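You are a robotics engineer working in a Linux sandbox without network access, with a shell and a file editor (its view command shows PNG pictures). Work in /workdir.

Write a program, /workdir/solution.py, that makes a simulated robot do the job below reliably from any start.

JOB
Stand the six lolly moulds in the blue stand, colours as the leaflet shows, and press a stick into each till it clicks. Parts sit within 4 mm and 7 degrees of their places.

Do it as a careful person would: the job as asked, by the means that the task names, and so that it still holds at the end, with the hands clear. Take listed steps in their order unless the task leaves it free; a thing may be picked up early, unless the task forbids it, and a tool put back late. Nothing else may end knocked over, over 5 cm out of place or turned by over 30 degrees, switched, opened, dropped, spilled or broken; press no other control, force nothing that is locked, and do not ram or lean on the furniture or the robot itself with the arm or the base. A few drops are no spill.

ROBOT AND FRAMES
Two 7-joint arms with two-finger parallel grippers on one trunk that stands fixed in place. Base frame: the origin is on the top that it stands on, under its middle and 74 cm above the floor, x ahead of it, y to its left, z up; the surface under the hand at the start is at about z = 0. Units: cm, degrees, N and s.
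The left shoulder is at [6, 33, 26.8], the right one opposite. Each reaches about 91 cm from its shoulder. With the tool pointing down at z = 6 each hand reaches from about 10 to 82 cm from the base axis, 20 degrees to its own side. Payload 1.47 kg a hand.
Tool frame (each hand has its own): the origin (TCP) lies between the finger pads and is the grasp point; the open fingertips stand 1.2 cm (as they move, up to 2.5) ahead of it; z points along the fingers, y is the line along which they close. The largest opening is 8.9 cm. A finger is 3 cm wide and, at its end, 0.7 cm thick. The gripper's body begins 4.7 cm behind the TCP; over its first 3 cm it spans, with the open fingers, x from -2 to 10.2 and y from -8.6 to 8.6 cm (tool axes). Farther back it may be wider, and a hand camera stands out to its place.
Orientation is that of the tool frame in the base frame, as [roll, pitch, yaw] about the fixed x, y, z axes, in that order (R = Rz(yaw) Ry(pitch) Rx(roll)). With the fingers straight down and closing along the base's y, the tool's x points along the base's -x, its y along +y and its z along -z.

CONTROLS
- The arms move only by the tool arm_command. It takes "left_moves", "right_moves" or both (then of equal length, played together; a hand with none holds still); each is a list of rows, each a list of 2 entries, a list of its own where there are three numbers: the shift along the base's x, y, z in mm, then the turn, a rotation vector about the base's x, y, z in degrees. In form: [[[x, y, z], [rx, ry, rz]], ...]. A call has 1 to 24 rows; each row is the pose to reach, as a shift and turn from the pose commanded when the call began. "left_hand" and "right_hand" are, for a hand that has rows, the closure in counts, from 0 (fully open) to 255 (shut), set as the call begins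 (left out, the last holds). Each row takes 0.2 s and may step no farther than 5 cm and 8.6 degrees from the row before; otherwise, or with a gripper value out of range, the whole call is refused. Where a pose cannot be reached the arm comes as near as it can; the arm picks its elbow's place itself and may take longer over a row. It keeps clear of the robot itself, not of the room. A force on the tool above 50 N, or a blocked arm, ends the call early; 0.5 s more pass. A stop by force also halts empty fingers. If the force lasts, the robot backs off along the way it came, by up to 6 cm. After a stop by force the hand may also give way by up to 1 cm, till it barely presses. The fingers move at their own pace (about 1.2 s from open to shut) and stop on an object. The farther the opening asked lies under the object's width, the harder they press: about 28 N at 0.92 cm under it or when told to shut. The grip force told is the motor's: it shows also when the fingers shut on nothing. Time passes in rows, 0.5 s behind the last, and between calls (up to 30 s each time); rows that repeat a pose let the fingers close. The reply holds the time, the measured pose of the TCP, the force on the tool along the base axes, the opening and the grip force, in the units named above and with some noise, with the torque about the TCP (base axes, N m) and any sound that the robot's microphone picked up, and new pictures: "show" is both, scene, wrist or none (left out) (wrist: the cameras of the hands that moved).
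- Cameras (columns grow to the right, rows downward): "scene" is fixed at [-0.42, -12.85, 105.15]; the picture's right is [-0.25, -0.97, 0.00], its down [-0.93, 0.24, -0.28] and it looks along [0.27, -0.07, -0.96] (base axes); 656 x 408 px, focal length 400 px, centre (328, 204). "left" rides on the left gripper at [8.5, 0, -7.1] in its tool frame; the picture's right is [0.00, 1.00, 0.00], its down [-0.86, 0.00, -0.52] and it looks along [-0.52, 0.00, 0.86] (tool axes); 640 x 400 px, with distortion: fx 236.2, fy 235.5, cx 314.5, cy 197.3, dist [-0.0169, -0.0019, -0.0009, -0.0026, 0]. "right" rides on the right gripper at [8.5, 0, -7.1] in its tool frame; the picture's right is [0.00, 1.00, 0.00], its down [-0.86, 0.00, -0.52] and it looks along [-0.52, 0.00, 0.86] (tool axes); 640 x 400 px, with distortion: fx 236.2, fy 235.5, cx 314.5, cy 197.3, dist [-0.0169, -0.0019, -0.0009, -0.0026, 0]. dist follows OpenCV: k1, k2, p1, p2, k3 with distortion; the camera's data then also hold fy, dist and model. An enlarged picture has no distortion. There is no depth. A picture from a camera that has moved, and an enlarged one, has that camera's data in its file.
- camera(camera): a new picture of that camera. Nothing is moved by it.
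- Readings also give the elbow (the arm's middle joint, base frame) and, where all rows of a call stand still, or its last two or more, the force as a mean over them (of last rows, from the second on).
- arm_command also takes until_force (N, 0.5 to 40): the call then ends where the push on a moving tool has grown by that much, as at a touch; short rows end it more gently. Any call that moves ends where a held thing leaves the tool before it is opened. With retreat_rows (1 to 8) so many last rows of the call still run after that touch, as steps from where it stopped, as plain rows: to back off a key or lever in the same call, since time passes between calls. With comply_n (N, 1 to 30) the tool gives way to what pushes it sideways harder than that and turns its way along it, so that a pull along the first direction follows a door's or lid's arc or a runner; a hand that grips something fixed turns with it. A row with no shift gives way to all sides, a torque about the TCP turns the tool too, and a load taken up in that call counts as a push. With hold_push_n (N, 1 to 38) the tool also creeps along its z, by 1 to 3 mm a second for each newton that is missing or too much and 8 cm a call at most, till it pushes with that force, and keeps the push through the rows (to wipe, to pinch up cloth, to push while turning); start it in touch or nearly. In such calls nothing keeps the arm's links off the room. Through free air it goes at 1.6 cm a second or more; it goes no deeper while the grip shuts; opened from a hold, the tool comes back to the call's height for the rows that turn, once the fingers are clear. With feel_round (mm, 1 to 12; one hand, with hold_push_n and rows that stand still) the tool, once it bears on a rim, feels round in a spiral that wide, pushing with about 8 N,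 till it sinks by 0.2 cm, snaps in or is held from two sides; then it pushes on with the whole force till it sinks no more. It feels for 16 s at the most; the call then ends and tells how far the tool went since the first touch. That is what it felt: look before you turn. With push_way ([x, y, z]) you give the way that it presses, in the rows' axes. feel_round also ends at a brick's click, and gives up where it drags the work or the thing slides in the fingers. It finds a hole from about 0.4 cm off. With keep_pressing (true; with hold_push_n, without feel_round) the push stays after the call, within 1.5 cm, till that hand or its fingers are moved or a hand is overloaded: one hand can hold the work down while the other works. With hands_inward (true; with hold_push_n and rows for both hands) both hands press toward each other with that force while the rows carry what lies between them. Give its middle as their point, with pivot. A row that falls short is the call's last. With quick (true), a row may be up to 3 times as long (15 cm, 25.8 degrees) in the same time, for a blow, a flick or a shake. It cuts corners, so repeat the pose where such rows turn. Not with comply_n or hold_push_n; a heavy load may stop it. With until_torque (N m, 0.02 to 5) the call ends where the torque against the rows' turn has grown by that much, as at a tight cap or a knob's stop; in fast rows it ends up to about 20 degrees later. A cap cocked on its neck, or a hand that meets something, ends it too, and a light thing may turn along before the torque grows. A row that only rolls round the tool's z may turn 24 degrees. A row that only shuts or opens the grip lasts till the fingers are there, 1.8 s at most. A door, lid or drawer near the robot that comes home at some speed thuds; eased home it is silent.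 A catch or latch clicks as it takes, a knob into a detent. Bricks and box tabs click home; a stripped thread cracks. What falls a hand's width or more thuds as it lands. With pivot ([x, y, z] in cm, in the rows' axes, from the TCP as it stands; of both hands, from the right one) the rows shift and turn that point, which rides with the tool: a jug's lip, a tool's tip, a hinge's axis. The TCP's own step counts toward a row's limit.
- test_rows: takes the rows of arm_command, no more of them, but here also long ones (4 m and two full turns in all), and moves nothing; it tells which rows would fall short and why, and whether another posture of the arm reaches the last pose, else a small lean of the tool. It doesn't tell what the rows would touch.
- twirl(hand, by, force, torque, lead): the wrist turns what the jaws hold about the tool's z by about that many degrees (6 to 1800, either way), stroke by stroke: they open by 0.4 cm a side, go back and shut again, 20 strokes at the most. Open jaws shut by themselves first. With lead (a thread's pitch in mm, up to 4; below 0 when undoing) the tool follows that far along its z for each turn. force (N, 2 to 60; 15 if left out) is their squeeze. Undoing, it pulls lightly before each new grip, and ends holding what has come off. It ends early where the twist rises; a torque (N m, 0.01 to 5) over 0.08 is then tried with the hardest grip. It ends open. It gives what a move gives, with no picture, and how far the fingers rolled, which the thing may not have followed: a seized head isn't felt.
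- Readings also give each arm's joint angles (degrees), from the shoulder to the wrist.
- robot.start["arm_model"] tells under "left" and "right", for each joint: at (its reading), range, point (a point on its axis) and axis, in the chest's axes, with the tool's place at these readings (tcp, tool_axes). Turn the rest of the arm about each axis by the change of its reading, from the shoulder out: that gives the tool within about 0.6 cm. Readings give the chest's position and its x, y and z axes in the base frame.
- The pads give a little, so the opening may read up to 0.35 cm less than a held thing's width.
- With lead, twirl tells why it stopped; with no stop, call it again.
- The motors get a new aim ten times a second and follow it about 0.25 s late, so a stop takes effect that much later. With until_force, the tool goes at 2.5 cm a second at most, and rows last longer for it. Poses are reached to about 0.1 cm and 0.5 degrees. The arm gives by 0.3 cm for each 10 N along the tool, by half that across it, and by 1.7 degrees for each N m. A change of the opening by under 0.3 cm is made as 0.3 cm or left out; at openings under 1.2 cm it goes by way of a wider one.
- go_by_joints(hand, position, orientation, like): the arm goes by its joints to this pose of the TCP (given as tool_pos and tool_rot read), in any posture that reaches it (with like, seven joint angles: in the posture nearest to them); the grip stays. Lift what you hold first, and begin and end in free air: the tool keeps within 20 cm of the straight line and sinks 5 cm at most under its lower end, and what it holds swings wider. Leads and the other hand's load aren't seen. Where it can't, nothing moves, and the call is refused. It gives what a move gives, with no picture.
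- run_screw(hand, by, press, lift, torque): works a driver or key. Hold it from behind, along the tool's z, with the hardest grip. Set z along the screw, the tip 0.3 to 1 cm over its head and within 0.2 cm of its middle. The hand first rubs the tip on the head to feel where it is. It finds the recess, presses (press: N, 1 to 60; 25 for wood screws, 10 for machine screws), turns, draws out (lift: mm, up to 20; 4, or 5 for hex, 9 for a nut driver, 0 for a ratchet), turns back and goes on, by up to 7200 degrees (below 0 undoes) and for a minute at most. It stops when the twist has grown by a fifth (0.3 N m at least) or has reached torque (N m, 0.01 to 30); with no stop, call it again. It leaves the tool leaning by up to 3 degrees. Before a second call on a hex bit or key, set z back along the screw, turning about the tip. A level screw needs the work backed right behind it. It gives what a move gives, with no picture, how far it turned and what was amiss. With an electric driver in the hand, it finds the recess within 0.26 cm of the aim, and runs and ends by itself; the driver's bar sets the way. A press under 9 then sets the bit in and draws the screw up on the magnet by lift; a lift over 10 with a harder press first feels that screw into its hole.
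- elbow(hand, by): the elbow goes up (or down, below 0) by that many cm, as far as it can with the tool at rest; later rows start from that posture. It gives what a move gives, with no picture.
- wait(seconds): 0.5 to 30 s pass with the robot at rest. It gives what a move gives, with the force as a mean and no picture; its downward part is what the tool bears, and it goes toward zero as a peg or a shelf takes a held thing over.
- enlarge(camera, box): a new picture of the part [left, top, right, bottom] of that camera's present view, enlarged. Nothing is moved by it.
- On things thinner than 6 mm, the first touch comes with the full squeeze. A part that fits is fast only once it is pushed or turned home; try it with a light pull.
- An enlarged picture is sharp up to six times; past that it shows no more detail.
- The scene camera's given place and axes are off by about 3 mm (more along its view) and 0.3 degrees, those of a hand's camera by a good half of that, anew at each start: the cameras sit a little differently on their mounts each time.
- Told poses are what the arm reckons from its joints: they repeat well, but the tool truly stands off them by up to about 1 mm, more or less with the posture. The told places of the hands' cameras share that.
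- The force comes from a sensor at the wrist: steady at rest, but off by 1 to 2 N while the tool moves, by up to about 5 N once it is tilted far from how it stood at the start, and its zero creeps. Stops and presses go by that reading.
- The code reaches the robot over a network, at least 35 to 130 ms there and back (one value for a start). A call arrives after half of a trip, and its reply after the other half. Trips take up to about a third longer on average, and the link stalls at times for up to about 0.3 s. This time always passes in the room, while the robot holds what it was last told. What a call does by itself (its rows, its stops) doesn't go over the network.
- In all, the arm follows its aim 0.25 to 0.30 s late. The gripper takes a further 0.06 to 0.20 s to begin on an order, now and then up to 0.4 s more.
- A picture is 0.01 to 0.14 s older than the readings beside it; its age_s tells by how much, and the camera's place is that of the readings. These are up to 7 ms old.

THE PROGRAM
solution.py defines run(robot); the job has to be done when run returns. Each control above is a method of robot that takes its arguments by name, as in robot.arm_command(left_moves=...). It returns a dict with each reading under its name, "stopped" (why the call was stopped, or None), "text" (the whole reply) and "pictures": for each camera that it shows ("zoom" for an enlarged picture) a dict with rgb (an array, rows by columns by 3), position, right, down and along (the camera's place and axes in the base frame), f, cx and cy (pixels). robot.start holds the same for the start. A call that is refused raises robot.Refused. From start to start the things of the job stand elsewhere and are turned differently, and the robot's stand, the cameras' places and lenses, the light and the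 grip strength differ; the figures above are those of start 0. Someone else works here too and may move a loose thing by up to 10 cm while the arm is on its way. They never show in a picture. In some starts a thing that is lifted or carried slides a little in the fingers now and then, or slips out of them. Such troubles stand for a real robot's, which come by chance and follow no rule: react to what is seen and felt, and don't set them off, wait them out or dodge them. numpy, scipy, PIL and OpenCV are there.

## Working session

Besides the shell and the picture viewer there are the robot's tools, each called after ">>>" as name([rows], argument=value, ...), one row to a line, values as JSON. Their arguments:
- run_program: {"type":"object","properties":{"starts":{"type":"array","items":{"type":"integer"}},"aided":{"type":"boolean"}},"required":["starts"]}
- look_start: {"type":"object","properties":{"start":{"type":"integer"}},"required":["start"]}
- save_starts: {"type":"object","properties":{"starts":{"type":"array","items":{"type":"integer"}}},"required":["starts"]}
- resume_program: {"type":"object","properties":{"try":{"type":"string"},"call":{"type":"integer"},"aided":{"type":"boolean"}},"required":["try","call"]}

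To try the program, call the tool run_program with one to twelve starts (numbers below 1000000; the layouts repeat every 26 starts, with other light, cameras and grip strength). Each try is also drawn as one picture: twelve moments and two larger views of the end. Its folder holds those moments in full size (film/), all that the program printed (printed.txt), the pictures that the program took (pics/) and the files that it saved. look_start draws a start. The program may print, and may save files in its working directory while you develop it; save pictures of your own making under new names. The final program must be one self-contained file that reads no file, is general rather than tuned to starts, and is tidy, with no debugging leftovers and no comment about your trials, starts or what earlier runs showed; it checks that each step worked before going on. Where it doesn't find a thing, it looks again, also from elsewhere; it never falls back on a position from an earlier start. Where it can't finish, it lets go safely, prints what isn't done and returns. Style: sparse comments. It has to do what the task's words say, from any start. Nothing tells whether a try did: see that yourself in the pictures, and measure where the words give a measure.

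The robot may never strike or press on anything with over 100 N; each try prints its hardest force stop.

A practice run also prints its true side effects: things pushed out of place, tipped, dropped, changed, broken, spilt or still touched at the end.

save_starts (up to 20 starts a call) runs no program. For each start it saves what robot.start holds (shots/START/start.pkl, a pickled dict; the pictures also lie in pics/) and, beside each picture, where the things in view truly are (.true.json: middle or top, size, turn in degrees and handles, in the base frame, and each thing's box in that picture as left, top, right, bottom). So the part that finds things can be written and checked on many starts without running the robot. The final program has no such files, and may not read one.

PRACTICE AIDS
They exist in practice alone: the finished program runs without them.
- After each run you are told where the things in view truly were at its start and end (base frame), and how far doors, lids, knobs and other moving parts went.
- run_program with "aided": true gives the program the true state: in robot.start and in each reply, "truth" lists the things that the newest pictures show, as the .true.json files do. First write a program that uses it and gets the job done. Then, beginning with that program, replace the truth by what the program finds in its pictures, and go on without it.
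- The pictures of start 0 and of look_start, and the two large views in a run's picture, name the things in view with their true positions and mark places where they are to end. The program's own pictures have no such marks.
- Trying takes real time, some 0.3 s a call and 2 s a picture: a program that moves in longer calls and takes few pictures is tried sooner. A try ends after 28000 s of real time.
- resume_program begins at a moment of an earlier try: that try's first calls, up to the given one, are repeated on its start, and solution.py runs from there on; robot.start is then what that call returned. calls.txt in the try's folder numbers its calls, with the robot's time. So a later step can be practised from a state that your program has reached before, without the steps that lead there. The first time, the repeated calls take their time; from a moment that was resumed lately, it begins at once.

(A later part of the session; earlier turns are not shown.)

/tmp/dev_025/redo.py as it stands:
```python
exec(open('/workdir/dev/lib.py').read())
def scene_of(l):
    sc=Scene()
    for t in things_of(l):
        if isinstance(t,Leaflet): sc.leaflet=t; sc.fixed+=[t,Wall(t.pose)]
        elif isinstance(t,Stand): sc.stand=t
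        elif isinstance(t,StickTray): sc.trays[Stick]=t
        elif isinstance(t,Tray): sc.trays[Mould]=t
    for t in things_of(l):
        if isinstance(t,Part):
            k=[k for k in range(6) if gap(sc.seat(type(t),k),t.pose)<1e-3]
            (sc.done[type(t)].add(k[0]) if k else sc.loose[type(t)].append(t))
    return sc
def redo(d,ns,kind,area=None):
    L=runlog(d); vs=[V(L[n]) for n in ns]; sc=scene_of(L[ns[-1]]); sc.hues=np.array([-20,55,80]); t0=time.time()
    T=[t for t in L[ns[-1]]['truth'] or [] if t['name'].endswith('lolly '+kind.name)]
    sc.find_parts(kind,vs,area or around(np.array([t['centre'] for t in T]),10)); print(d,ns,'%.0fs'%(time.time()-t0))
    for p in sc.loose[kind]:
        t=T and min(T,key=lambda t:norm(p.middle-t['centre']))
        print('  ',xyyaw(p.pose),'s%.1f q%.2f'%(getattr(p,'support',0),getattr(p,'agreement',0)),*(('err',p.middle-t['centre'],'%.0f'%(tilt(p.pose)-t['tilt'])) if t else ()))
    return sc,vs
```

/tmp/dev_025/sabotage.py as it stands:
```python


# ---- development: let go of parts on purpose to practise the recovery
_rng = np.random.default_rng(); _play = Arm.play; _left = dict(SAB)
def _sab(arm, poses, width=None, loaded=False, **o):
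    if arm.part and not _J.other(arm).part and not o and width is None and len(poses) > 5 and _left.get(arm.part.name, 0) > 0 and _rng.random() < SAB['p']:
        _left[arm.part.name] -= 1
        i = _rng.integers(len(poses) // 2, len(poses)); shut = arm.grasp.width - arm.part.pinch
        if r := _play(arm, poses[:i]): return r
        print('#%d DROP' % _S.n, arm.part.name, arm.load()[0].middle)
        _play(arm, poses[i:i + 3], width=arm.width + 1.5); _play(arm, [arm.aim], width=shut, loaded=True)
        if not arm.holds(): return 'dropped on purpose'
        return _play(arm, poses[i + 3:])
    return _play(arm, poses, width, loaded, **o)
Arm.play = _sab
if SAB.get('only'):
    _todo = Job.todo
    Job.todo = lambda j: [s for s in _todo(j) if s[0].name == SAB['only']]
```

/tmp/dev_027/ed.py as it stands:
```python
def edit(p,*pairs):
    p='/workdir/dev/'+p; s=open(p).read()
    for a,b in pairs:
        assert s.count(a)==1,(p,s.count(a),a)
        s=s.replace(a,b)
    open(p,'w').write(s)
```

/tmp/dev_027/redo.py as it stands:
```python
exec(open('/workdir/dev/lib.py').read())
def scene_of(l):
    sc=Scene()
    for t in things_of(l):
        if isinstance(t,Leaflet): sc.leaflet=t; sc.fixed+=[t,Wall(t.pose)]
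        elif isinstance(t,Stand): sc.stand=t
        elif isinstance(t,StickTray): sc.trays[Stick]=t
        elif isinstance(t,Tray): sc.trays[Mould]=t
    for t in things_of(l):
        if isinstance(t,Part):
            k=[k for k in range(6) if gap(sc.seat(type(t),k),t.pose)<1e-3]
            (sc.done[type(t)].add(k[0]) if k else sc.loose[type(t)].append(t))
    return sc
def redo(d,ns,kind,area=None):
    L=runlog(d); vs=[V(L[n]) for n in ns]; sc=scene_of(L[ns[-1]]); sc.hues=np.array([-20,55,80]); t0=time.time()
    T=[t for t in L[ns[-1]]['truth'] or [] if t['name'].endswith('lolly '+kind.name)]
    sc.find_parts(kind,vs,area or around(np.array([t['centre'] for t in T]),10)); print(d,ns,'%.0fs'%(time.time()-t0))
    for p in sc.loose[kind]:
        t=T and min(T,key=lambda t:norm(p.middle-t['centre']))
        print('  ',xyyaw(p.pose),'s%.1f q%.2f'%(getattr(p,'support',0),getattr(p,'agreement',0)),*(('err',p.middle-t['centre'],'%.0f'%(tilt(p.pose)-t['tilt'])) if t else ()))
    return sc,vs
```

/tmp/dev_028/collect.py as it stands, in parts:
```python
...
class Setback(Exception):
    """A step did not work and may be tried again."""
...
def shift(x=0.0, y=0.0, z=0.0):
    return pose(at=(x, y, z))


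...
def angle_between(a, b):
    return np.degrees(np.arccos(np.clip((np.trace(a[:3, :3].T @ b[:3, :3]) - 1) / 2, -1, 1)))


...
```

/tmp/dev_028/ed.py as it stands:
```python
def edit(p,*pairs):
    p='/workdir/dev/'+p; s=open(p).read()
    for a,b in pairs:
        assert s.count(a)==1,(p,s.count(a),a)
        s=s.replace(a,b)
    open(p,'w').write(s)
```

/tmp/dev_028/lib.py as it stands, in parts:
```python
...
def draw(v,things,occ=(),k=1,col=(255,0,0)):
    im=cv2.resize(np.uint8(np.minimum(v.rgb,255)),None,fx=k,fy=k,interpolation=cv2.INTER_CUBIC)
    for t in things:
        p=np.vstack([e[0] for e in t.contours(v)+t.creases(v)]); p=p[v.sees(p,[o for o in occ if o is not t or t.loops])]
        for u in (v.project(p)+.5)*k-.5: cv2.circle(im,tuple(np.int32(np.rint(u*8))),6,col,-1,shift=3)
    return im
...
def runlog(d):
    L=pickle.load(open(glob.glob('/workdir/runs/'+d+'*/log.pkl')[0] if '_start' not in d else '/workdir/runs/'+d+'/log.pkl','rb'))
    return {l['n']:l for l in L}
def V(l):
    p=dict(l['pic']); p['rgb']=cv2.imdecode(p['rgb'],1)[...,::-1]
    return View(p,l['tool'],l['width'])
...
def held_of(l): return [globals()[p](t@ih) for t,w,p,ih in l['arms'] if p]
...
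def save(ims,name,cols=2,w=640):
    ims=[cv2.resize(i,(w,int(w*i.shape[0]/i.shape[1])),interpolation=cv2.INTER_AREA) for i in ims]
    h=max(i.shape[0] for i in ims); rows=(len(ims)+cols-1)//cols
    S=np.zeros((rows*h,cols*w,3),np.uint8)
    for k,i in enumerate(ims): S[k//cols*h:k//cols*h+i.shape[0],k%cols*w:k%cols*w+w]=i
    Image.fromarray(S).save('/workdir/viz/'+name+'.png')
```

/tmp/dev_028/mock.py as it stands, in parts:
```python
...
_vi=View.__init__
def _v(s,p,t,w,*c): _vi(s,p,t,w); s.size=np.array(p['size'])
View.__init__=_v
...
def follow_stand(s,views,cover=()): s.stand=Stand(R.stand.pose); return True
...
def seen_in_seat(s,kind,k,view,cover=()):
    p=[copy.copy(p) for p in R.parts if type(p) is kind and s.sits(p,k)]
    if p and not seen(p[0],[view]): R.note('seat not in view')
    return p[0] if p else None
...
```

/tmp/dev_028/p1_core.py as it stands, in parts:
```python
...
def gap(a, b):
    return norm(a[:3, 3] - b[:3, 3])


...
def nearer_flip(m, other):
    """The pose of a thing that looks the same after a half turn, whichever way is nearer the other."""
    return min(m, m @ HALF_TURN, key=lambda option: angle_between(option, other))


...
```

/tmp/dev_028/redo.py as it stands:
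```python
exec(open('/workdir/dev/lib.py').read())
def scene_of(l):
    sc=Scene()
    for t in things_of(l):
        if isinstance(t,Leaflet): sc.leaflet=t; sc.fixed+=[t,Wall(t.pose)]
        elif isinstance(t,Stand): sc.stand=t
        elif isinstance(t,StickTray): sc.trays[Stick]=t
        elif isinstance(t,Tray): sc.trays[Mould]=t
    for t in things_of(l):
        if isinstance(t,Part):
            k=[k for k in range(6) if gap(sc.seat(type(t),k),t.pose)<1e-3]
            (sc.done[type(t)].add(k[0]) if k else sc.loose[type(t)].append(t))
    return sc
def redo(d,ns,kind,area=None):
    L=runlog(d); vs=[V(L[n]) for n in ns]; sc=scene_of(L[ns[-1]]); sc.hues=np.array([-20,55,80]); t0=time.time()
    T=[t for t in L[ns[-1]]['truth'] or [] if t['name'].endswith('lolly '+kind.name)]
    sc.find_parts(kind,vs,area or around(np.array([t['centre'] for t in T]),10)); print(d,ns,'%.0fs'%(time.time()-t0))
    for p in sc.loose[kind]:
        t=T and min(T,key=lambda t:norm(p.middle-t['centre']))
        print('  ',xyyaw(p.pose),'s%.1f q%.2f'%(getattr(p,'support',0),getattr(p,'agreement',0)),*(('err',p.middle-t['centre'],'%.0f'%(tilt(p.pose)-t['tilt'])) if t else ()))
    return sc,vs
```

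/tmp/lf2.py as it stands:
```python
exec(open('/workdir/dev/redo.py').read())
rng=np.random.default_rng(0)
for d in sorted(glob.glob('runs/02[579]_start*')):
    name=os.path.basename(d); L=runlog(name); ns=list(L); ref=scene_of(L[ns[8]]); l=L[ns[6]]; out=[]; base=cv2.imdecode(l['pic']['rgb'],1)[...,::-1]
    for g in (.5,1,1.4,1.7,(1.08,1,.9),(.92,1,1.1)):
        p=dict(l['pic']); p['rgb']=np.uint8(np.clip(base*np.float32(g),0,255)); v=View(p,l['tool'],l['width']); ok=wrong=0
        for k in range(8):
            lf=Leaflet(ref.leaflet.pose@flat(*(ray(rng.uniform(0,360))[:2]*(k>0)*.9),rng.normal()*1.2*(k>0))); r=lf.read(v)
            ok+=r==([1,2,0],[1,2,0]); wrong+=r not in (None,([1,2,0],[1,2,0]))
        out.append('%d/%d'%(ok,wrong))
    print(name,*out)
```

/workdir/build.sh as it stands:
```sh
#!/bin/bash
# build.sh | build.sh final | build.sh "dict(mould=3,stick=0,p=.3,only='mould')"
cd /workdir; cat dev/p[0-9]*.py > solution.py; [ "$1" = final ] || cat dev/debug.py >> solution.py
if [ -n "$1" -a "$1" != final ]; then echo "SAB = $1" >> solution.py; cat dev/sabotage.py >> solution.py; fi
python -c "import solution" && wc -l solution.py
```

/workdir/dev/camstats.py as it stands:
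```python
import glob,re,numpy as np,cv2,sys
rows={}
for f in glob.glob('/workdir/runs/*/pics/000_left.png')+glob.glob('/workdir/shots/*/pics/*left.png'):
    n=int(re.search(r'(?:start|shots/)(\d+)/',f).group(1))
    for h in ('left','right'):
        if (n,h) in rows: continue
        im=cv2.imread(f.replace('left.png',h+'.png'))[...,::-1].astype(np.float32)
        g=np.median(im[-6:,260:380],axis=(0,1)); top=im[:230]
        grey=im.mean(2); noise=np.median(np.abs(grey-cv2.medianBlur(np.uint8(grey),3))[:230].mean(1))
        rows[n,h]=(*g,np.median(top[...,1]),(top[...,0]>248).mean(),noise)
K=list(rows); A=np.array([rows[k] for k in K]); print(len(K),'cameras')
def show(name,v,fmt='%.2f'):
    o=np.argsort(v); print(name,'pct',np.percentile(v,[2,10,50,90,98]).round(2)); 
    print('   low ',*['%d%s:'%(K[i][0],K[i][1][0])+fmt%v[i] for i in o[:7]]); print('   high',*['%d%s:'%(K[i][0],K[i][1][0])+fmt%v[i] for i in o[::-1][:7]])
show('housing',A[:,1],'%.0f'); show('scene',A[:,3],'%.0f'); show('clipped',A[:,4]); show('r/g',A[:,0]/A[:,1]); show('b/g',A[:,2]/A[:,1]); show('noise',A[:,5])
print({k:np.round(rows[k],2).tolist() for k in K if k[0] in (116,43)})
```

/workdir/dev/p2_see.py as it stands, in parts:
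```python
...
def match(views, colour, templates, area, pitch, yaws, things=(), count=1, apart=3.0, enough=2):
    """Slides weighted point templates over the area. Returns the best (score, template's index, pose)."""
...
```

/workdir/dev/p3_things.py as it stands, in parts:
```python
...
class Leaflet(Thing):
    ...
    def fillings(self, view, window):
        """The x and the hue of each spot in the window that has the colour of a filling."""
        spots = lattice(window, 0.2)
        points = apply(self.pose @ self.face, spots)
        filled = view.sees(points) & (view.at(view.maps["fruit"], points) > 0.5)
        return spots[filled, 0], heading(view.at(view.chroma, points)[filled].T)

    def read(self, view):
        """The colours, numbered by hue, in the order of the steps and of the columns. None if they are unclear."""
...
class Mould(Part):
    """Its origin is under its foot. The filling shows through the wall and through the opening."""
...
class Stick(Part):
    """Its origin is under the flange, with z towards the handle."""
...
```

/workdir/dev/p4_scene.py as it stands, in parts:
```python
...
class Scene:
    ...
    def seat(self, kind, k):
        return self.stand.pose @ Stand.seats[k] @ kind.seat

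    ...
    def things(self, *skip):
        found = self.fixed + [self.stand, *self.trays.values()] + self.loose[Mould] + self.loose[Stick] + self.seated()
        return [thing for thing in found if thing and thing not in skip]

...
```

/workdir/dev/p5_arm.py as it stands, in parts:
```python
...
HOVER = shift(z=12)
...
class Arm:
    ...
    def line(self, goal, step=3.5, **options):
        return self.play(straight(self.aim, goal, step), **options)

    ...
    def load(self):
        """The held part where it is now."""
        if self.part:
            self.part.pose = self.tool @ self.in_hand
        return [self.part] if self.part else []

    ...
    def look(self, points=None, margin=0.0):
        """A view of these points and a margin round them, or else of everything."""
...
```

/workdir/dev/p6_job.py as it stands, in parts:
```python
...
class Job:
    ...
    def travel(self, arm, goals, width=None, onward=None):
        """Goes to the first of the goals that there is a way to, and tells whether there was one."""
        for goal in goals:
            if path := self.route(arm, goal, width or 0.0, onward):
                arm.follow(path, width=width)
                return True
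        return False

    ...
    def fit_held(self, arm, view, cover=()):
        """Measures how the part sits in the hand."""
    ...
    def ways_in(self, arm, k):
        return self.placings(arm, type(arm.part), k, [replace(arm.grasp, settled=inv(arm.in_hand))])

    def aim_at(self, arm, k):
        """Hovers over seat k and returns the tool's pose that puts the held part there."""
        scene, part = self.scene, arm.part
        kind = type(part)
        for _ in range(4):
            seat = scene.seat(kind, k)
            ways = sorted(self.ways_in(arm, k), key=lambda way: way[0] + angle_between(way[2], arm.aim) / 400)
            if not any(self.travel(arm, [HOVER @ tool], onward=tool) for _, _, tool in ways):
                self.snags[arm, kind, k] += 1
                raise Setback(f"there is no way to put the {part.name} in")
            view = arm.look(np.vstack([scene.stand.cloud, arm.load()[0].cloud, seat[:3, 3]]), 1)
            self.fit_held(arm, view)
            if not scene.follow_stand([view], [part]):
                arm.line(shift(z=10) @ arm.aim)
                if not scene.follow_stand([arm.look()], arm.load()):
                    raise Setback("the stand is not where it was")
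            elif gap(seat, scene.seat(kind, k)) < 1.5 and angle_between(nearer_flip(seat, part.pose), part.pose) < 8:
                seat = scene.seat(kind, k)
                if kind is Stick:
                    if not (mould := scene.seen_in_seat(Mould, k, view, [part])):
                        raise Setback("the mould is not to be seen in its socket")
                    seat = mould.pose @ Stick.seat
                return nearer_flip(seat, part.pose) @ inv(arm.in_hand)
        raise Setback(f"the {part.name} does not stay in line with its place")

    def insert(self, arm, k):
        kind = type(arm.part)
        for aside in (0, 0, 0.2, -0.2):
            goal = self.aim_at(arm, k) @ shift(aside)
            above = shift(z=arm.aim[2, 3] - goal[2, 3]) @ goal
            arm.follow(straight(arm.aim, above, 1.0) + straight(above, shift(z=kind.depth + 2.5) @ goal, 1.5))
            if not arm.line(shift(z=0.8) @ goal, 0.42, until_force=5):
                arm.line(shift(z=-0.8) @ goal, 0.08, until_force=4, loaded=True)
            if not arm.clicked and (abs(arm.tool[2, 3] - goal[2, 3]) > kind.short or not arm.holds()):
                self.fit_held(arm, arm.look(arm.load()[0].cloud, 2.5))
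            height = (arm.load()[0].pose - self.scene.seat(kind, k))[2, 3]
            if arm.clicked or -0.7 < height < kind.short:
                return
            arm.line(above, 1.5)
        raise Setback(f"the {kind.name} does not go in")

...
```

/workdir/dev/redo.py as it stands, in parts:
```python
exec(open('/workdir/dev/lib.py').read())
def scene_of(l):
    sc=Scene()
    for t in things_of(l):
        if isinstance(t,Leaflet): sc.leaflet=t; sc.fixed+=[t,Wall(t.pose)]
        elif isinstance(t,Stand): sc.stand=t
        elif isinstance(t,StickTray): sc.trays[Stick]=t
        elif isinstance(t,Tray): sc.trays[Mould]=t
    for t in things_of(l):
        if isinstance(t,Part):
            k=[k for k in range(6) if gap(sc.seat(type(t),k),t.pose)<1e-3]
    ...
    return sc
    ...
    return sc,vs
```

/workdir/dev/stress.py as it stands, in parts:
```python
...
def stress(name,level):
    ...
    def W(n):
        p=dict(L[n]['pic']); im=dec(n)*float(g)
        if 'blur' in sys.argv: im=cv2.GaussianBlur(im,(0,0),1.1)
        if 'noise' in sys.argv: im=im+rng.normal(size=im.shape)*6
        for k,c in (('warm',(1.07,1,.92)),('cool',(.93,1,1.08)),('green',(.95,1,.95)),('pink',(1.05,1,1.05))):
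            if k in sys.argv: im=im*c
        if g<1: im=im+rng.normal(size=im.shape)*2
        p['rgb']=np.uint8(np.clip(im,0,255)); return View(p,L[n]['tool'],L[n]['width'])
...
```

```bash
cd /workdir && sed -i 's/(view.at(view.maps\["fruit"\], points) > 0.5)/(view.at(view.maps["vivid"], points) > 1.5)/' dev/p3_things.py && python /tmp/lf2.py | grep -v "8/0 8/0 8/0 8/0 8/0 8/0"; (timeout 540 python dev/stress.py '027_start5[0-8]' 220 > /tmp/s1.txt 2>&1 & timeout 540 python dev/stress.py '027_start5[0-8]' 0 blur noise > /tmp/s2.txt 2>&1; wait; cat /tmp/s1.txt; echo BLUR; cat /tmp/s2.txt)
```

```text
025_start43 8/0 8/0 8/0 8/0 8/0 4/0
027_start50 base 133 burnt 0.62 [-26. -23.  71.  72.  81.  81.] 
    #157 seat mould
027_start51 base 127 burnt 0.59 [-24. -20.  65.  67.  82.  82.] 
    #353 stand 0.24
027_start52 base 132 burnt 0.61 [-21. -20.  62.  68.  81.  82.] 
    #338 stand 0.38
027_start54 base 120 burnt 0.57 [-23. -22.  65.  67.  80.  80.]
027_start58 base 138 burnt 0.61 [-27. -24.  67.  72.  81.  82.]
BLUR
027_start50 base 133 burnt 0.00 [-21. -20.  57.  58.  80.  80.] 
    #157 seat mould 
    #262 held Stick flange d0.16 a16
027_start51 base 127 burnt 0.01 [-20. -19.  54.  56.  75.  80.] 
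    #68 stand 0.82 
    #91 stand 0.22 
    #133 stand 0.21 
    #295 stand 0.36 
    #302 stand 0.25 
    #453 held Stick flange d0.04 a12 
    #566 stand 0.31
027_start52 base 132 burnt 0.01 [-20. -20.  47.  54.  79.  80.] 
    #69 stand 0.75 
    #75 stand 0.35 
    #122 stand 1.00 
    #145 stand 0.43 
    #174 stand 0.22 
    #287 stand 0.25 
    #294 stand 0.23
027_start54 base 120 burnt 0.00 [-21. -21.  55.  57.  78.  78.] 
    #91 stand 0.54 
    #105 stand 0.55 
    #128 stand 0.26 
    #217 stand 0.24 
    #313 held Stick top d0.60 a5 
    #337 stand 0.47 
    #344 stand 0.24
027_start58 base 138 burnt 0.00 [-21. -21.  45.  54.  80.  80.] 
    #97 stand 0.58 
    #152 stand 0.26 
    #279 stand 0.22
```

```bash
cd /workdir && sed -i "s/im=cv2.GaussianBlur(im,(0,0),1.1)/im=cv2.GaussianBlur(im,(0,0),.9)/; s/im=im+rng.normal(size=im.shape)\*6/im=im+rng.normal(size=im.shape)*3/" dev/stress.py && (timeout 560 python dev/stress.py '027_start5[0-8]' 0 blur > /tmp/s1.txt 2>&1 & timeout 560 python dev/stress.py '027_start5[0-8]' 0 noise > /tmp/s2.txt 2>&1; wait; echo BLUR; cat /tmp/s1.txt; echo NOISE; cat /tmp/s2.txt); for d in runs/02[57]_start*; do echo -n "$(basename $d | cut -c10-):$(grep -E ' stand True' $d/log.txt | grep -oE 'St0\.[0-9]+$' | cut -c3- | sort -n | sed -n '1p;12p' | xargs | tr ' ' /) "; done
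```

```text
BLUR
027_start50 base 133 burnt 0.00 [-21. -20.  57.  58.  79.  80.] 
    #157 seat mould 
    #262 held Stick flange d0.07 a12
027_start51 base 127 burnt 0.01 [-20. -19.  54.  56.  75.  80.] 
    #353 stand 0.24
027_start52 base 132 burnt 0.00 [-20. -20.  46.  55.  79.  80.] 
    #294 stand 0.21
027_start54 base 120 burnt 0.00 [-21. -21.  55.  57.  78.  78.]
027_start58 base 138 burnt 0.00 [-21. -21.  45.  53.  80.  80.] 
    #152 stand 0.25
NOISE
027_start50 base 133 burnt 0.00 [-21. -20.  57.  58.  79.  80.]
027_start51 base 127 burnt 0.01 [-20. -19.  54.  56.  75.  80.] 
    #139 stand 0.51 
    #353 stand 0.23
027_start52 base 132 burnt 0.01 [-20. -20.  46.  55.  79.  80.] 
    #294 stand 0.24 
    #338 stand 0.39
027_start54 base 120 burnt 0.00 [-21. -21.  55.  57.  78.  78.]
027_start58 base 138 burnt 0.00 [-21. -21.  45.  54.  80.  80.] 
    #152 stand 0.25
34:0.50/0.54 35:0.47/0.52 36:0.46/0.55 37:0.51/0.55 38:0.36/0.58 40:0.54/0.58 41:0.47/0.54 42:0.53/0.57 43:0.46/0.49 44:0.38/0.56 45:0.50/0.57 46:0.48/0.53 47:0.46/0.57 50:0.54/0.58 51:0.47/0.51 52:0.47/0.53 54:0.49/0.56 58:0.42/0.53 59:0.52/0.57 65:0.38/0.54 79:0.51/0.56 81:0.50/0.57 82:0.34/0.51 83:0.32/0.50 
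```

```bash
cd /workdir && python - <<'EOF'
import glob,re,numpy as np,collections
R=collections.defaultdict(list)
for d in sorted(glob.glob('runs/02[57]_start*')):
    ls=open(d+'/log.txt').read().splitlines()
    for i,x in enumerate(ls):
        m=re.match(r'#(\d+) (seat|follow|held) (\w+) (\w+)',x)
        if not m: continue
        q=re.findall(r'(?:Mo|St)(0\.\d+)',x)
        if m[2]=='seat': R['seat '+m[3]+(' aim' if ' aim ' in ls[i+1] else ' confirm')].append((float(q[-1]),d[5:]+'#'+m[1]))
        if m[2]=='held' and len(q)==1: R['held '+x.split()[-1][:2]+' '+m[4]].append((float(q[-1]),d[5:]+'#'+m[1]))
for k,v in R.items():
    v.sort(); print(k,len(v),np.percentile([a for a,_ in v],[2,10,50]).round(2),v[:5])
EOF
grep -E "^#157" runs/027_start50/log.txt; python - <<'EOF'
exec(open('/workdir/dev/redo.py').read())
L=runlog('027_start50'); l=L[157]; v=V(l); sc=scene_of(l)
k=int([x for x in open('/workdir/runs/027_start50/log.txt') if x.startswith('#157 seat')][0].split()[3])
m=Mould(sc.seat(Mould,k)); 
save([np.uint8(np.minimum(v.rgb,255)),draw(v,[m],[t for t in sc.things() if gap(t.pose,m.pose)>.5]+held_of(l))],'seat')
EOF
```

```text
held Mo top 151 [0.39 0.41 0.48] [(0.38, '027_start50#83'), (0.39, '025_start43#91'), (0.39, '027_start50#115'), (0.39, '027_start51#117'), (0.39, '027_start79#84')]
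seat mould confirm 144 [0.32 0.37 0.45] [(0.27, '027_start50#157'), (0.32, '025_start46#138'), (0.32, '027_start51#139'), (0.32, '027_start52#163'), (0.33, '025_start43#101')]
held St top 143 [0.48 0.53 0.61] [(0.42, '025_start44#290'), (0.44, '027_start65#274'), (0.48, '025_start43#235'), (0.48, '025_start46#203'), (0.49, '025_start43#218')]
seat mould aim 144 [0.3  0.37 0.44] [(0.25, '025_start35#402'), (0.28, '025_start41#328'), (0.29, '027_start51#566'), (0.3, '025_start44#440'), (0.31, '025_start34#228')]
seat stick confirm 144 [0.3  0.38 0.51] [(0.23, '027_start51#353'), (0.27, '027_start83#194'), (0.29, '025_start43#296'), (0.3, '027_start65#281'), (0.3, '027_start79#331')]
held St flange 55 [0.43 0.49 0.59] [(0.39, '027_start83#254'), (0.43, '025_start35#320'), (0.44, '025_start35#286'), (0.45, '027_start83#358'), (0.46, '027_start81#206')]
held St blade 61 [0.49 0.52 0.62] [(0.41, '025_start38#286'), (0.49, '025_start44#314'), (0.49, '027_start47#309'), (0.5, '025_start40#296'), (0.51, '025_start41#201')]
held Mo body 2 [0.43 0.44 0.46] [(0.43, '025_start36#158'), (0.49, '025_start44#155')]
held St handle 7 [0.59 0.61 0.65] [(0.59, '027_start82#449'), (0.63, '027_start51#509'), (0.63, '027_start83#406'), (0.65, '027_start59#197'), (0.72, '027_start58#248')]
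held St rim 1 [0.73 0.73 0.73] [(0.73, '027_start50#297')]
#157 stand True (35.96 -29.06 0.07 y-126 t0.2) St0.59
#157 seat mould 5 [-0.12  0.04 -0.04]  Mo0.27
#157 ======== done mould 5 True clock 302.5
```

View /workdir/viz/seat.png

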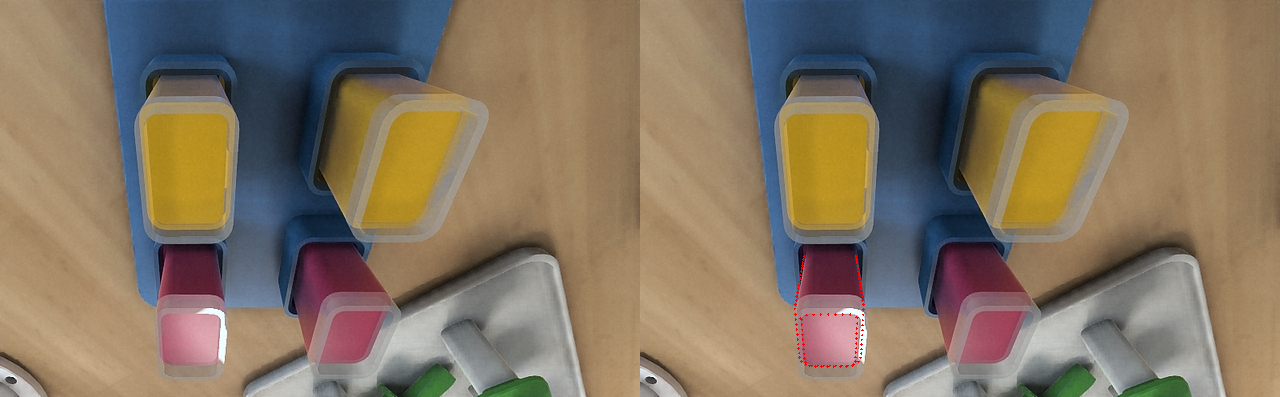

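```bash
cd /workdir && python - <<'EOF'
exec(open('dev/ed.py').read())
s=open('dev/p6_job.py').read()
a=s.index("        for _ in range(4):\n            seat = scene.seat(kind, k)"); b=s.index("    def insert(")
print(s[a:b])
s=s[:a]+'''        for aside in (0, 4, -4, 0):
            seat = scene.seat(kind, k)
            ways = sorted(self.ways_in(arm, k), key=lambda way: way[0] + angle_between(way[2], arm.aim) / 400)
            hovers = ((HOVER @ tool @ shift(y=y), tool) for _, _, tool in ways for y in dict.fromkeys((aside, 0)))
            if not any(self.travel(arm, [hover], onward=tool) for hover, tool in hovers):
                self.snags[arm, kind, k] += 1
                raise Setback(f"there is no way to put the {part.name} in")
            view = arm.look(np.vstack([scene.stand.cloud, arm.load()[0].cloud, seat[:3, 3]]), 1)
            self.fit_held(arm, view)
            if not scene.follow_stand([view], [part]):
                arm.line(shift(z=10) @ arm.aim)
                if not scene.follow_stand([arm.look()], arm.load()):
                    raise Setback("the stand is not where it was")
            elif gap(seat, scene.seat(kind, k)) < 1.5 and angle_between(nearer_flip(seat, part.pose), part.pose) < 8:
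                if kind is Mould:
                    return nearer_flip(scene.seat(Mould, k), part.pose) @ inv(arm.in_hand)
                if mould := scene.seen_in_seat(Mould, k, view, [part]):
                    return nearer_flip(mould.pose @ Stick.seat, part.pose) @ inv(arm.in_hand)
        self.snags[arm, kind, k] += 1
        raise Setback(f"the {part.name} cannot be lined up with its place")

'''+s[b:]
open('dev/p6_job.py','w').write(s)
s=open('dev/mock.py').read()
s=s.replace("def _v(s,p,t,w,*c): _vi(s,p,t,w);","def _v(s,p,t,w,*c): _vi(s,p,t,w);")
open('dev/mock.py','w').write(s)
EOF
python dev/mock.py "[12]" 2; ./build.sh
```

```text
        for _ in range(4):
            seat = scene.seat(kind, k)
            ways = sorted(self.ways_in(arm, k), key=lambda way: way[0] + angle_between(way[2], arm.aim) / 400)
            if not any(self.travel(arm, [HOVER @ tool], onward=tool) for _, _, tool in ways):
                self.snags[arm, kind, k] += 1
                raise Setback(f"there is no way to put the {part.name} in")
            view = arm.look(np.vstack([scene.stand.cloud, arm.load()[0].cloud, seat[:3, 3]]), 1)
            self.fit_held(arm, view)
            if not scene.follow_stand([view], [part]):
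                arm.line(shift(z=10) @ arm.aim)
                if not scene.follow_stand([arm.look()], arm.load()):
                    raise Setback("the stand is not where it was")
            elif gap(seat, scene.seat(kind, k)) < 1.5 and angle_between(nearer_flip(seat, part.pose), part.pose) < 8:
                seat = scene.seat(kind, k)
                if kind is Stick:
                    if not (mould := scene.seen_in_seat(Mould, k, view, [part])):
                        raise Setback("the mould is not to be seen in its socket")
                    seat = mould.pose @ Stick.seat
                return nearer_flip(seat, part.pose) @ inv(arm.in_hand)
        raise Setback(f"the {part.name} does not stay in line with its place")


12 2 ok [] calls 580 clock 993 ho 9 unw 19 cpu 38 stand [ 28. -31. -22.] 
     #100 mould lands [ 34.78 -20.94] 
     #101 Setback the mould has left the hand 
     #144 mould lands [ 46.19 -17.  ] 
     #145 Setback the mould has left the hand 
     #182 mould lands [ 22.63 -39.43] 
     #183 Setback the mould has left the hand 
     #266 mould lands [32.7  -0.54] 
     #267 Setback the mould has left the hand 
     #304 put down mould
1904 solution.py
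```

>>> save_starts(starts=[220,221,222,223,224,225,226,227,228,229,230,231,232,233,234,235,236,237,238,239])

```text
shots/220: start.pkl, pics/000_scene.true.json, pics/000_right.true.json, pics/000_left.true.json
shots/221: start.pkl, pics/000_scene.true.json, pics/000_right.true.json, pics/000_left.true.json
shots/222: start.pkl, pics/000_scene.true.json, pics/000_right.true.json, pics/000_left.true.json
shots/223: start.pkl, pics/000_scene.true.json, pics/000_right.true.json, pics/000_left.true.json
shots/224: start.pkl, pics/000_scene.true.json, pics/000_right.true.json, pics/000_left.true.json
shots/225: start.pkl, pics/000_scene.true.json, pics/000_right.true.json, pics/000_left.true.json
shots/226: start.pkl, pics/000_scene.true.json, pics/000_right.true.json, pics/000_left.true.json
shots/227: start.pkl, pics/000_scene.true.json, pics/000_right.true.json, pics/000_left.true.json
shots/228: start.pkl, pics/000_scene.true.json, pics/000_right.true.json, pics/000_left.true.json
shots/229: start.pkl, pics/000_scene.true.json, pics/000_right.true.json, pics/000_left.true.json
shots/230: start.pkl, pics/000_scene.true.json, pics/000_right.true.json, pics/000_left.true.json
shots/231: start.pkl, pics/000_scene.true.json, pics/000_right.true.json, pics/000_left.true.json
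shots/232: start.pkl, pics/000_scene.true.json, pics/000_right.true.json, pics/000_left.true.json
shots/233: start.pkl, pics/000_scene.true.json, pics/000_right.true.json, pics/000_left.true.json
shots/234: start.pkl, pics/000_scene.true.json, pics/000_right.true.json, pics/000_left.true.json
shots/235: start.pkl, pics/000_scene.true.json, pics/000_right.true.json, pics/000_left.true.json
shots/236: start.pkl, pics/000_scene.true.json, pics/000_right.true.json, pics/000_left.true.json
shots/237: start.pkl, pics/000_scene.true.json, pics/000_right.true.json, pics/000_left.true.json
shots/238: start.pkl, pics/000_scene.true.json, pics/000_right.true.json, pics/000_left.true.json
shots/239: start.pkl, pics/000_scene.true.json, pics/000_right.true.json, pics/000_left.true.json
```

>>> save_starts(starts=[240,241,242,243,244,245,246,247,248,249,250,251,252,253,254,255,256,257,258,259])

```text
shots/240: start.pkl, pics/000_scene.true.json, pics/000_right.true.json, pics/000_left.true.json
shots/241: start.pkl, pics/000_scene.true.json, pics/000_right.true.json, pics/000_left.true.json
shots/242: start.pkl, pics/000_scene.true.json, pics/000_right.true.json, pics/000_left.true.json
shots/243: start.pkl, pics/000_scene.true.json, pics/000_right.true.json, pics/000_left.true.json
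shots/244: start.pkl, pics/000_scene.true.json, pics/000_right.true.json, pics/000_left.true.json
shots/245: start.pkl, pics/000_scene.true.json, pics/000_right.true.json, pics/000_left.true.json
shots/246: start.pkl, pics/000_scene.true.json, pics/000_right.true.json, pics/000_left.true.json
shots/247: start.pkl, pics/000_scene.true.json, pics/000_right.true.json, pics/000_left.true.json
shots/248: start.pkl, pics/000_scene.true.json, pics/000_right.true.json, pics/000_left.true.json
shots/249: start.pkl, pics/000_scene.true.json, pics/000_right.true.json, pics/000_left.true.json
shots/250: start.pkl, pics/000_scene.true.json, pics/000_right.true.json, pics/000_left.true.json
shots/251: start.pkl, pics/000_scene.true.json, pics/000_right.true.json, pics/000_left.true.json
shots/252: start.pkl, pics/000_scene.true.json, pics/000_right.true.json, pics/000_left.true.json
shots/253: start.pkl, pics/000_scene.true.json, pics/000_right.true.json, pics/000_left.true.json
shots/254: start.pkl, pics/000_scene.true.json, pics/000_right.true.json, pics/000_left.true.json
shots/255: start.pkl, pics/000_scene.true.json, pics/000_right.true.json, pics/000_left.true.json
shots/256: start.pkl, pics/000_scene.true.json, pics/000_right.true.json, pics/000_left.true.json
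shots/257: start.pkl, pics/000_scene.true.json, pics/000_right.true.json, pics/000_left.true.json
shots/258: start.pkl, pics/000_scene.true.json, pics/000_right.true.json, pics/000_left.true.json
shots/259: start.pkl, pics/000_scene.true.json, pics/000_right.true.json, pics/000_left.true.json
```

>>> save_starts(starts=[260,261,262,263,264,265,266,267,268,269,270,271,272,273,274,275,276,277,278,279])

```text
shots/260: start.pkl, pics/000_scene.true.json, pics/000_right.true.json, pics/000_left.true.json
shots/261: start.pkl, pics/000_scene.true.json, pics/000_right.true.json, pics/000_left.true.json
shots/262: start.pkl, pics/000_scene.true.json, pics/000_right.true.json, pics/000_left.true.json
shots/263: start.pkl, pics/000_scene.true.json, pics/000_right.true.json, pics/000_left.true.json
shots/264: start.pkl, pics/000_scene.true.json, pics/000_right.true.json, pics/000_left.true.json
shots/265: start.pkl, pics/000_scene.true.json, pics/000_right.true.json, pics/000_left.true.json
shots/266: start.pkl, pics/000_scene.true.json, pics/000_right.true.json, pics/000_left.true.json
shots/267: start.pkl, pics/000_scene.true.json, pics/000_right.true.json, pics/000_left.true.json
shots/268: start.pkl, pics/000_scene.true.json, pics/000_right.true.json, pics/000_left.true.json
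shots/269: start.pkl, pics/000_scene.true.json, pics/000_right.true.json, pics/000_left.true.json
shots/270: start.pkl, pics/000_scene.true.json, pics/000_right.true.json, pics/000_left.true.json
shots/271: start.pkl, pics/000_scene.true.json, pics/000_right.true.json, pics/000_left.true.json
shots/272: start.pkl, pics/000_scene.true.json, pics/000_right.true.json, pics/000_left.true.json
shots/273: start.pkl, pics/000_scene.true.json, pics/000_right.true.json, pics/000_left.true.json
shots/274: start.pkl, pics/000_scene.true.json, pics/000_right.true.json, pics/000_left.true.json
shots/275: start.pkl, pics/000_scene.true.json, pics/000_right.true.json, pics/000_left.true.json
shots/276: start.pkl, pics/000_scene.true.json, pics/000_right.true.json, pics/000_left.true.json
shots/277: start.pkl, pics/000_scene.true.json, pics/000_right.true.json, pics/000_left.true.json
shots/278: start.pkl, pics/000_scene.true.json, pics/000_right.true.json, pics/000_left.true.json
shots/279: start.pkl, pics/000_scene.true.json, pics/000_right.true.json, pics/000_left.true.json
```

>>> save_starts(starts=[280,281,282,283,284,285,286,287,288,289,290,291,292,293,294,295,296,297,298,299])

```text
shots/280: start.pkl, pics/000_scene.true.json, pics/000_right.true.json, pics/000_left.true.json
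shots/281: start.pkl, pics/000_scene.true.json, pics/000_right.true.json, pics/000_left.true.json
shots/282: start.pkl, pics/000_scene.true.json, pics/000_right.true.json, pics/000_left.true.json
shots/283: start.pkl, pics/000_scene.true.json, pics/000_right.true.json, pics/000_left.true.json
shots/284: start.pkl, pics/000_scene.true.json, pics/000_right.true.json, pics/000_left.true.json
shots/285: start.pkl, pics/000_scene.true.json, pics/000_right.true.json, pics/000_left.true.json
shots/286: start.pkl, pics/000_scene.true.json, pics/000_right.true.json, pics/000_left.true.json
shots/287: start.pkl, pics/000_scene.true.json, pics/000_right.true.json, pics/000_left.true.json
shots/288: start.pkl, pics/000_scene.true.json, pics/000_right.true.json, pics/000_left.true.json
shots/289: start.pkl, pics/000_scene.true.json, pics/000_right.true.json, pics/000_left.true.json
shots/290: start.pkl, pics/000_scene.true.json, pics/000_right.true.json, pics/000_left.true.json
shots/291: start.pkl, pics/000_scene.true.json, pics/000_right.true.json, pics/000_left.true.json
shots/292: start.pkl, pics/000_scene.true.json, pics/000_right.true.json, pics/000_left.true.json
shots/293: start.pkl, pics/000_scene.true.json, pics/000_right.true.json, pics/000_left.true.json
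shots/294: start.pkl, pics/000_scene.true.json, pics/000_right.true.json, pics/000_left.true.json
shots/295: start.pkl, pics/000_scene.true.json, pics/000_right.true.json, pics/000_left.true.json
shots/296: start.pkl, pics/000_scene.true.json, pics/000_right.true.json, pics/000_left.true.json
shots/297: start.pkl, pics/000_scene.true.json, pics/000_right.true.json, pics/000_left.true.json
shots/298: start.pkl, pics/000_scene.true.json, pics/000_right.true.json, pics/000_left.true.json
shots/299: start.pkl, pics/000_scene.true.json, pics/000_right.true.json, pics/000_left.true.json
```

```bash
cd /workdir && grep -n "cannot be lined up" dev/p6_job.py solution.py && cp -r dev /tmp/dev_030 && python dev/camstats.py
```

```text
dev/p6_job.py:419:        raise Setback(f"the {part.name} cannot be lined up with its place")
solution.py:1654:        raise Setback(f"the {part.name} cannot be lined up with its place")
350 cameras
housing pct [137.96 155.   183.   217.   234.02]
   low  250l:105 280l:124 219r:129 8r:130 245l:131 264l:132 226l:136
   high 25r:255 19r:255 210r:253 43r:247 40r:241 213r:238 27l:235
scene pct [ 96.96 112.   134.   156.2  179.06]
   low  226l:80 8l:92 250l:93 41l:94 249l:94 245l:94 265l:95
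   high 25r:194 40r:185 233r:185 52r:184 19r:183 201r:183 237r:182
clipped pct [0.   0.   0.   0.01 0.09]
   low  271r:0.00 282r:0.00 290l:0.00 290r:0.00 203l:0.00 286r:0.00 272l:0.00
   high 233r:0.25 40r:0.24 25r:0.20 121l:0.15 237r:0.14 116r:0.13 0r:0.10
r/g pct [0.95 0.98 1.02 1.07 1.12]
   low  123r:0.76 43r:0.91 292r:0.91 83r:0.91 235r:0.92 113l:0.93 61l:0.94
   high 121l:1.19 45l:1.16 250l:1.14 266r:1.13 21r:1.13 116l:1.12 6r:1.12
b/g pct [0.89 0.94 0.98 1.03 1.06]
   low  121l:0.82 250l:0.86 280l:0.88 21r:0.88 45l:0.89 46r:0.89 219r:0.89
   high 123r:1.17 235r:1.08 292r:1.08 287r:1.06 249r:1.06 271r:1.06 41l:1.06
noise pct [0.59 0.67 0.95 1.36 1.57]
   low  201r:0.54 239r:0.54 296r:0.55 30r:0.55 221l:0.57 44l:0.57 280r:0.59
   high 28l:2.02 118l:1.99 274l:1.73 222l:1.73 212l:1.63 42r:1.61 20l:1.58
{(116, 'left'): [158.5, 141.0, 126.0, 146.0, 0.0, 0.74], (116, 'right'): [215.0, 205.0, 202.0, 171.0, 0.13, 0.76], (43, 'left'): [199.0, 196.0, 195.0, 147.0, 0.0, 0.78], (43, 'right'): [224.0, 247.0, 255.0, 146.0, 0.0, 0.65]}
```

```bash
cd /workdir && ls && ./build.sh && wc -l solution.py && awk 'length>120' solution.py | head
```

```text
brief.sh
build.sh
dev
logv.sh
mont.py
pics
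runs
shots
solution.py
start0
summ.py
viz
1904 solution.py
1904 solution.py
    get, put = (owner.get, owner.__setitem__) if isinstance(owner, dict) else (lambda n: getattr(owner, n), lambda n, v: setattr(owner, n, v))
            if name == 'test_rows' and 'short' in r['text']: print('   #%d' % s.n, re.sub(r'(, \d+)+ ', '.. ', r['text'])[:130]); _M.append('#%d %s %s' % (s.n, r['text'], np.array(list(k.values())[0]).round().tolist()))
            if name == 'go_by_joints': h = k['hand']; _M.append('#%d elbow %s %s j%s like %s from %s clock %s %s' % (s.n, h, r[h + '_tool_pos'], [round(a) for a in r[h + '_joint angles']], np.round(k['like']), np.round(k['position'], 2), r['clock'], r['stopped']))
                _M.append('#%d %s %d %s %s j%s el%s w%s F%s' % (s.n, h, len(k[h + '_moves']), r[h + '_tool_pos'], r[h + '_tool_rot'], [round(a) for a in r[h + '_joint angles']], [round(a) for a in r[h + '_elbow']], r[h + '_width'], r[h + '_contact_force']))
                if r['stopped'] or heard: print("   #%d" % s.n, h, "uf", k.get("until_force"), re.sub(r"stopped in |\(.*?\)|the force on the tool changed.*|the commanded.*", "", str(r["stopped"]))[:60], heard, r[h + '_tool_pos'], r[h + '_contact_force'], 'w', r[h + '_width'])
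    t = min(T, key=lambda t: norm(c - t['centre'])); return 'err %s t%.1f' % (c - t['centre'], tilt(part.pose) - t['tilt'])
    _LOG.append(dict(n=_S.n, pic=dict(rgb=np.uint8(np.minimum(v.rgb, 255)), f=v.focal, cx=v.centre[0] + .5, cy=v.centre[1] + .5, position=v.eye, right=v.axes[:, 0], down=v.axes[:, 1], along=v.axes[:, 2]),
                     tool=v.tool, width=arm.width, hand=arm.name, truth=_S.truth, things=[(type(t).__name__, t.pose.copy()) for t in _J.scene.things()],
_wrap(Scene, 'find_parts', lambda r, s, kind, v, area: (_Q.clear(), print('#%d found' % _S.n, kind.name, area, *['\n     %s s%.1f q%.2f %s' % (_f(p.pose), p.support, p.agreement, p.shade or '') for p in s.loose[kind]])))
_wrap(Scene, 'follow_part', lambda r, s, p, v: print('#%d follow' % _S.n, p.name, r, _f(p.pose), _true(p), 'sup %.1f left %.1f' % (s.evidence(type(p), [v], p).support(p), s.evidence(type(p), [v]).left_over(Region(p.middle, 11, 7))), _q()))
```

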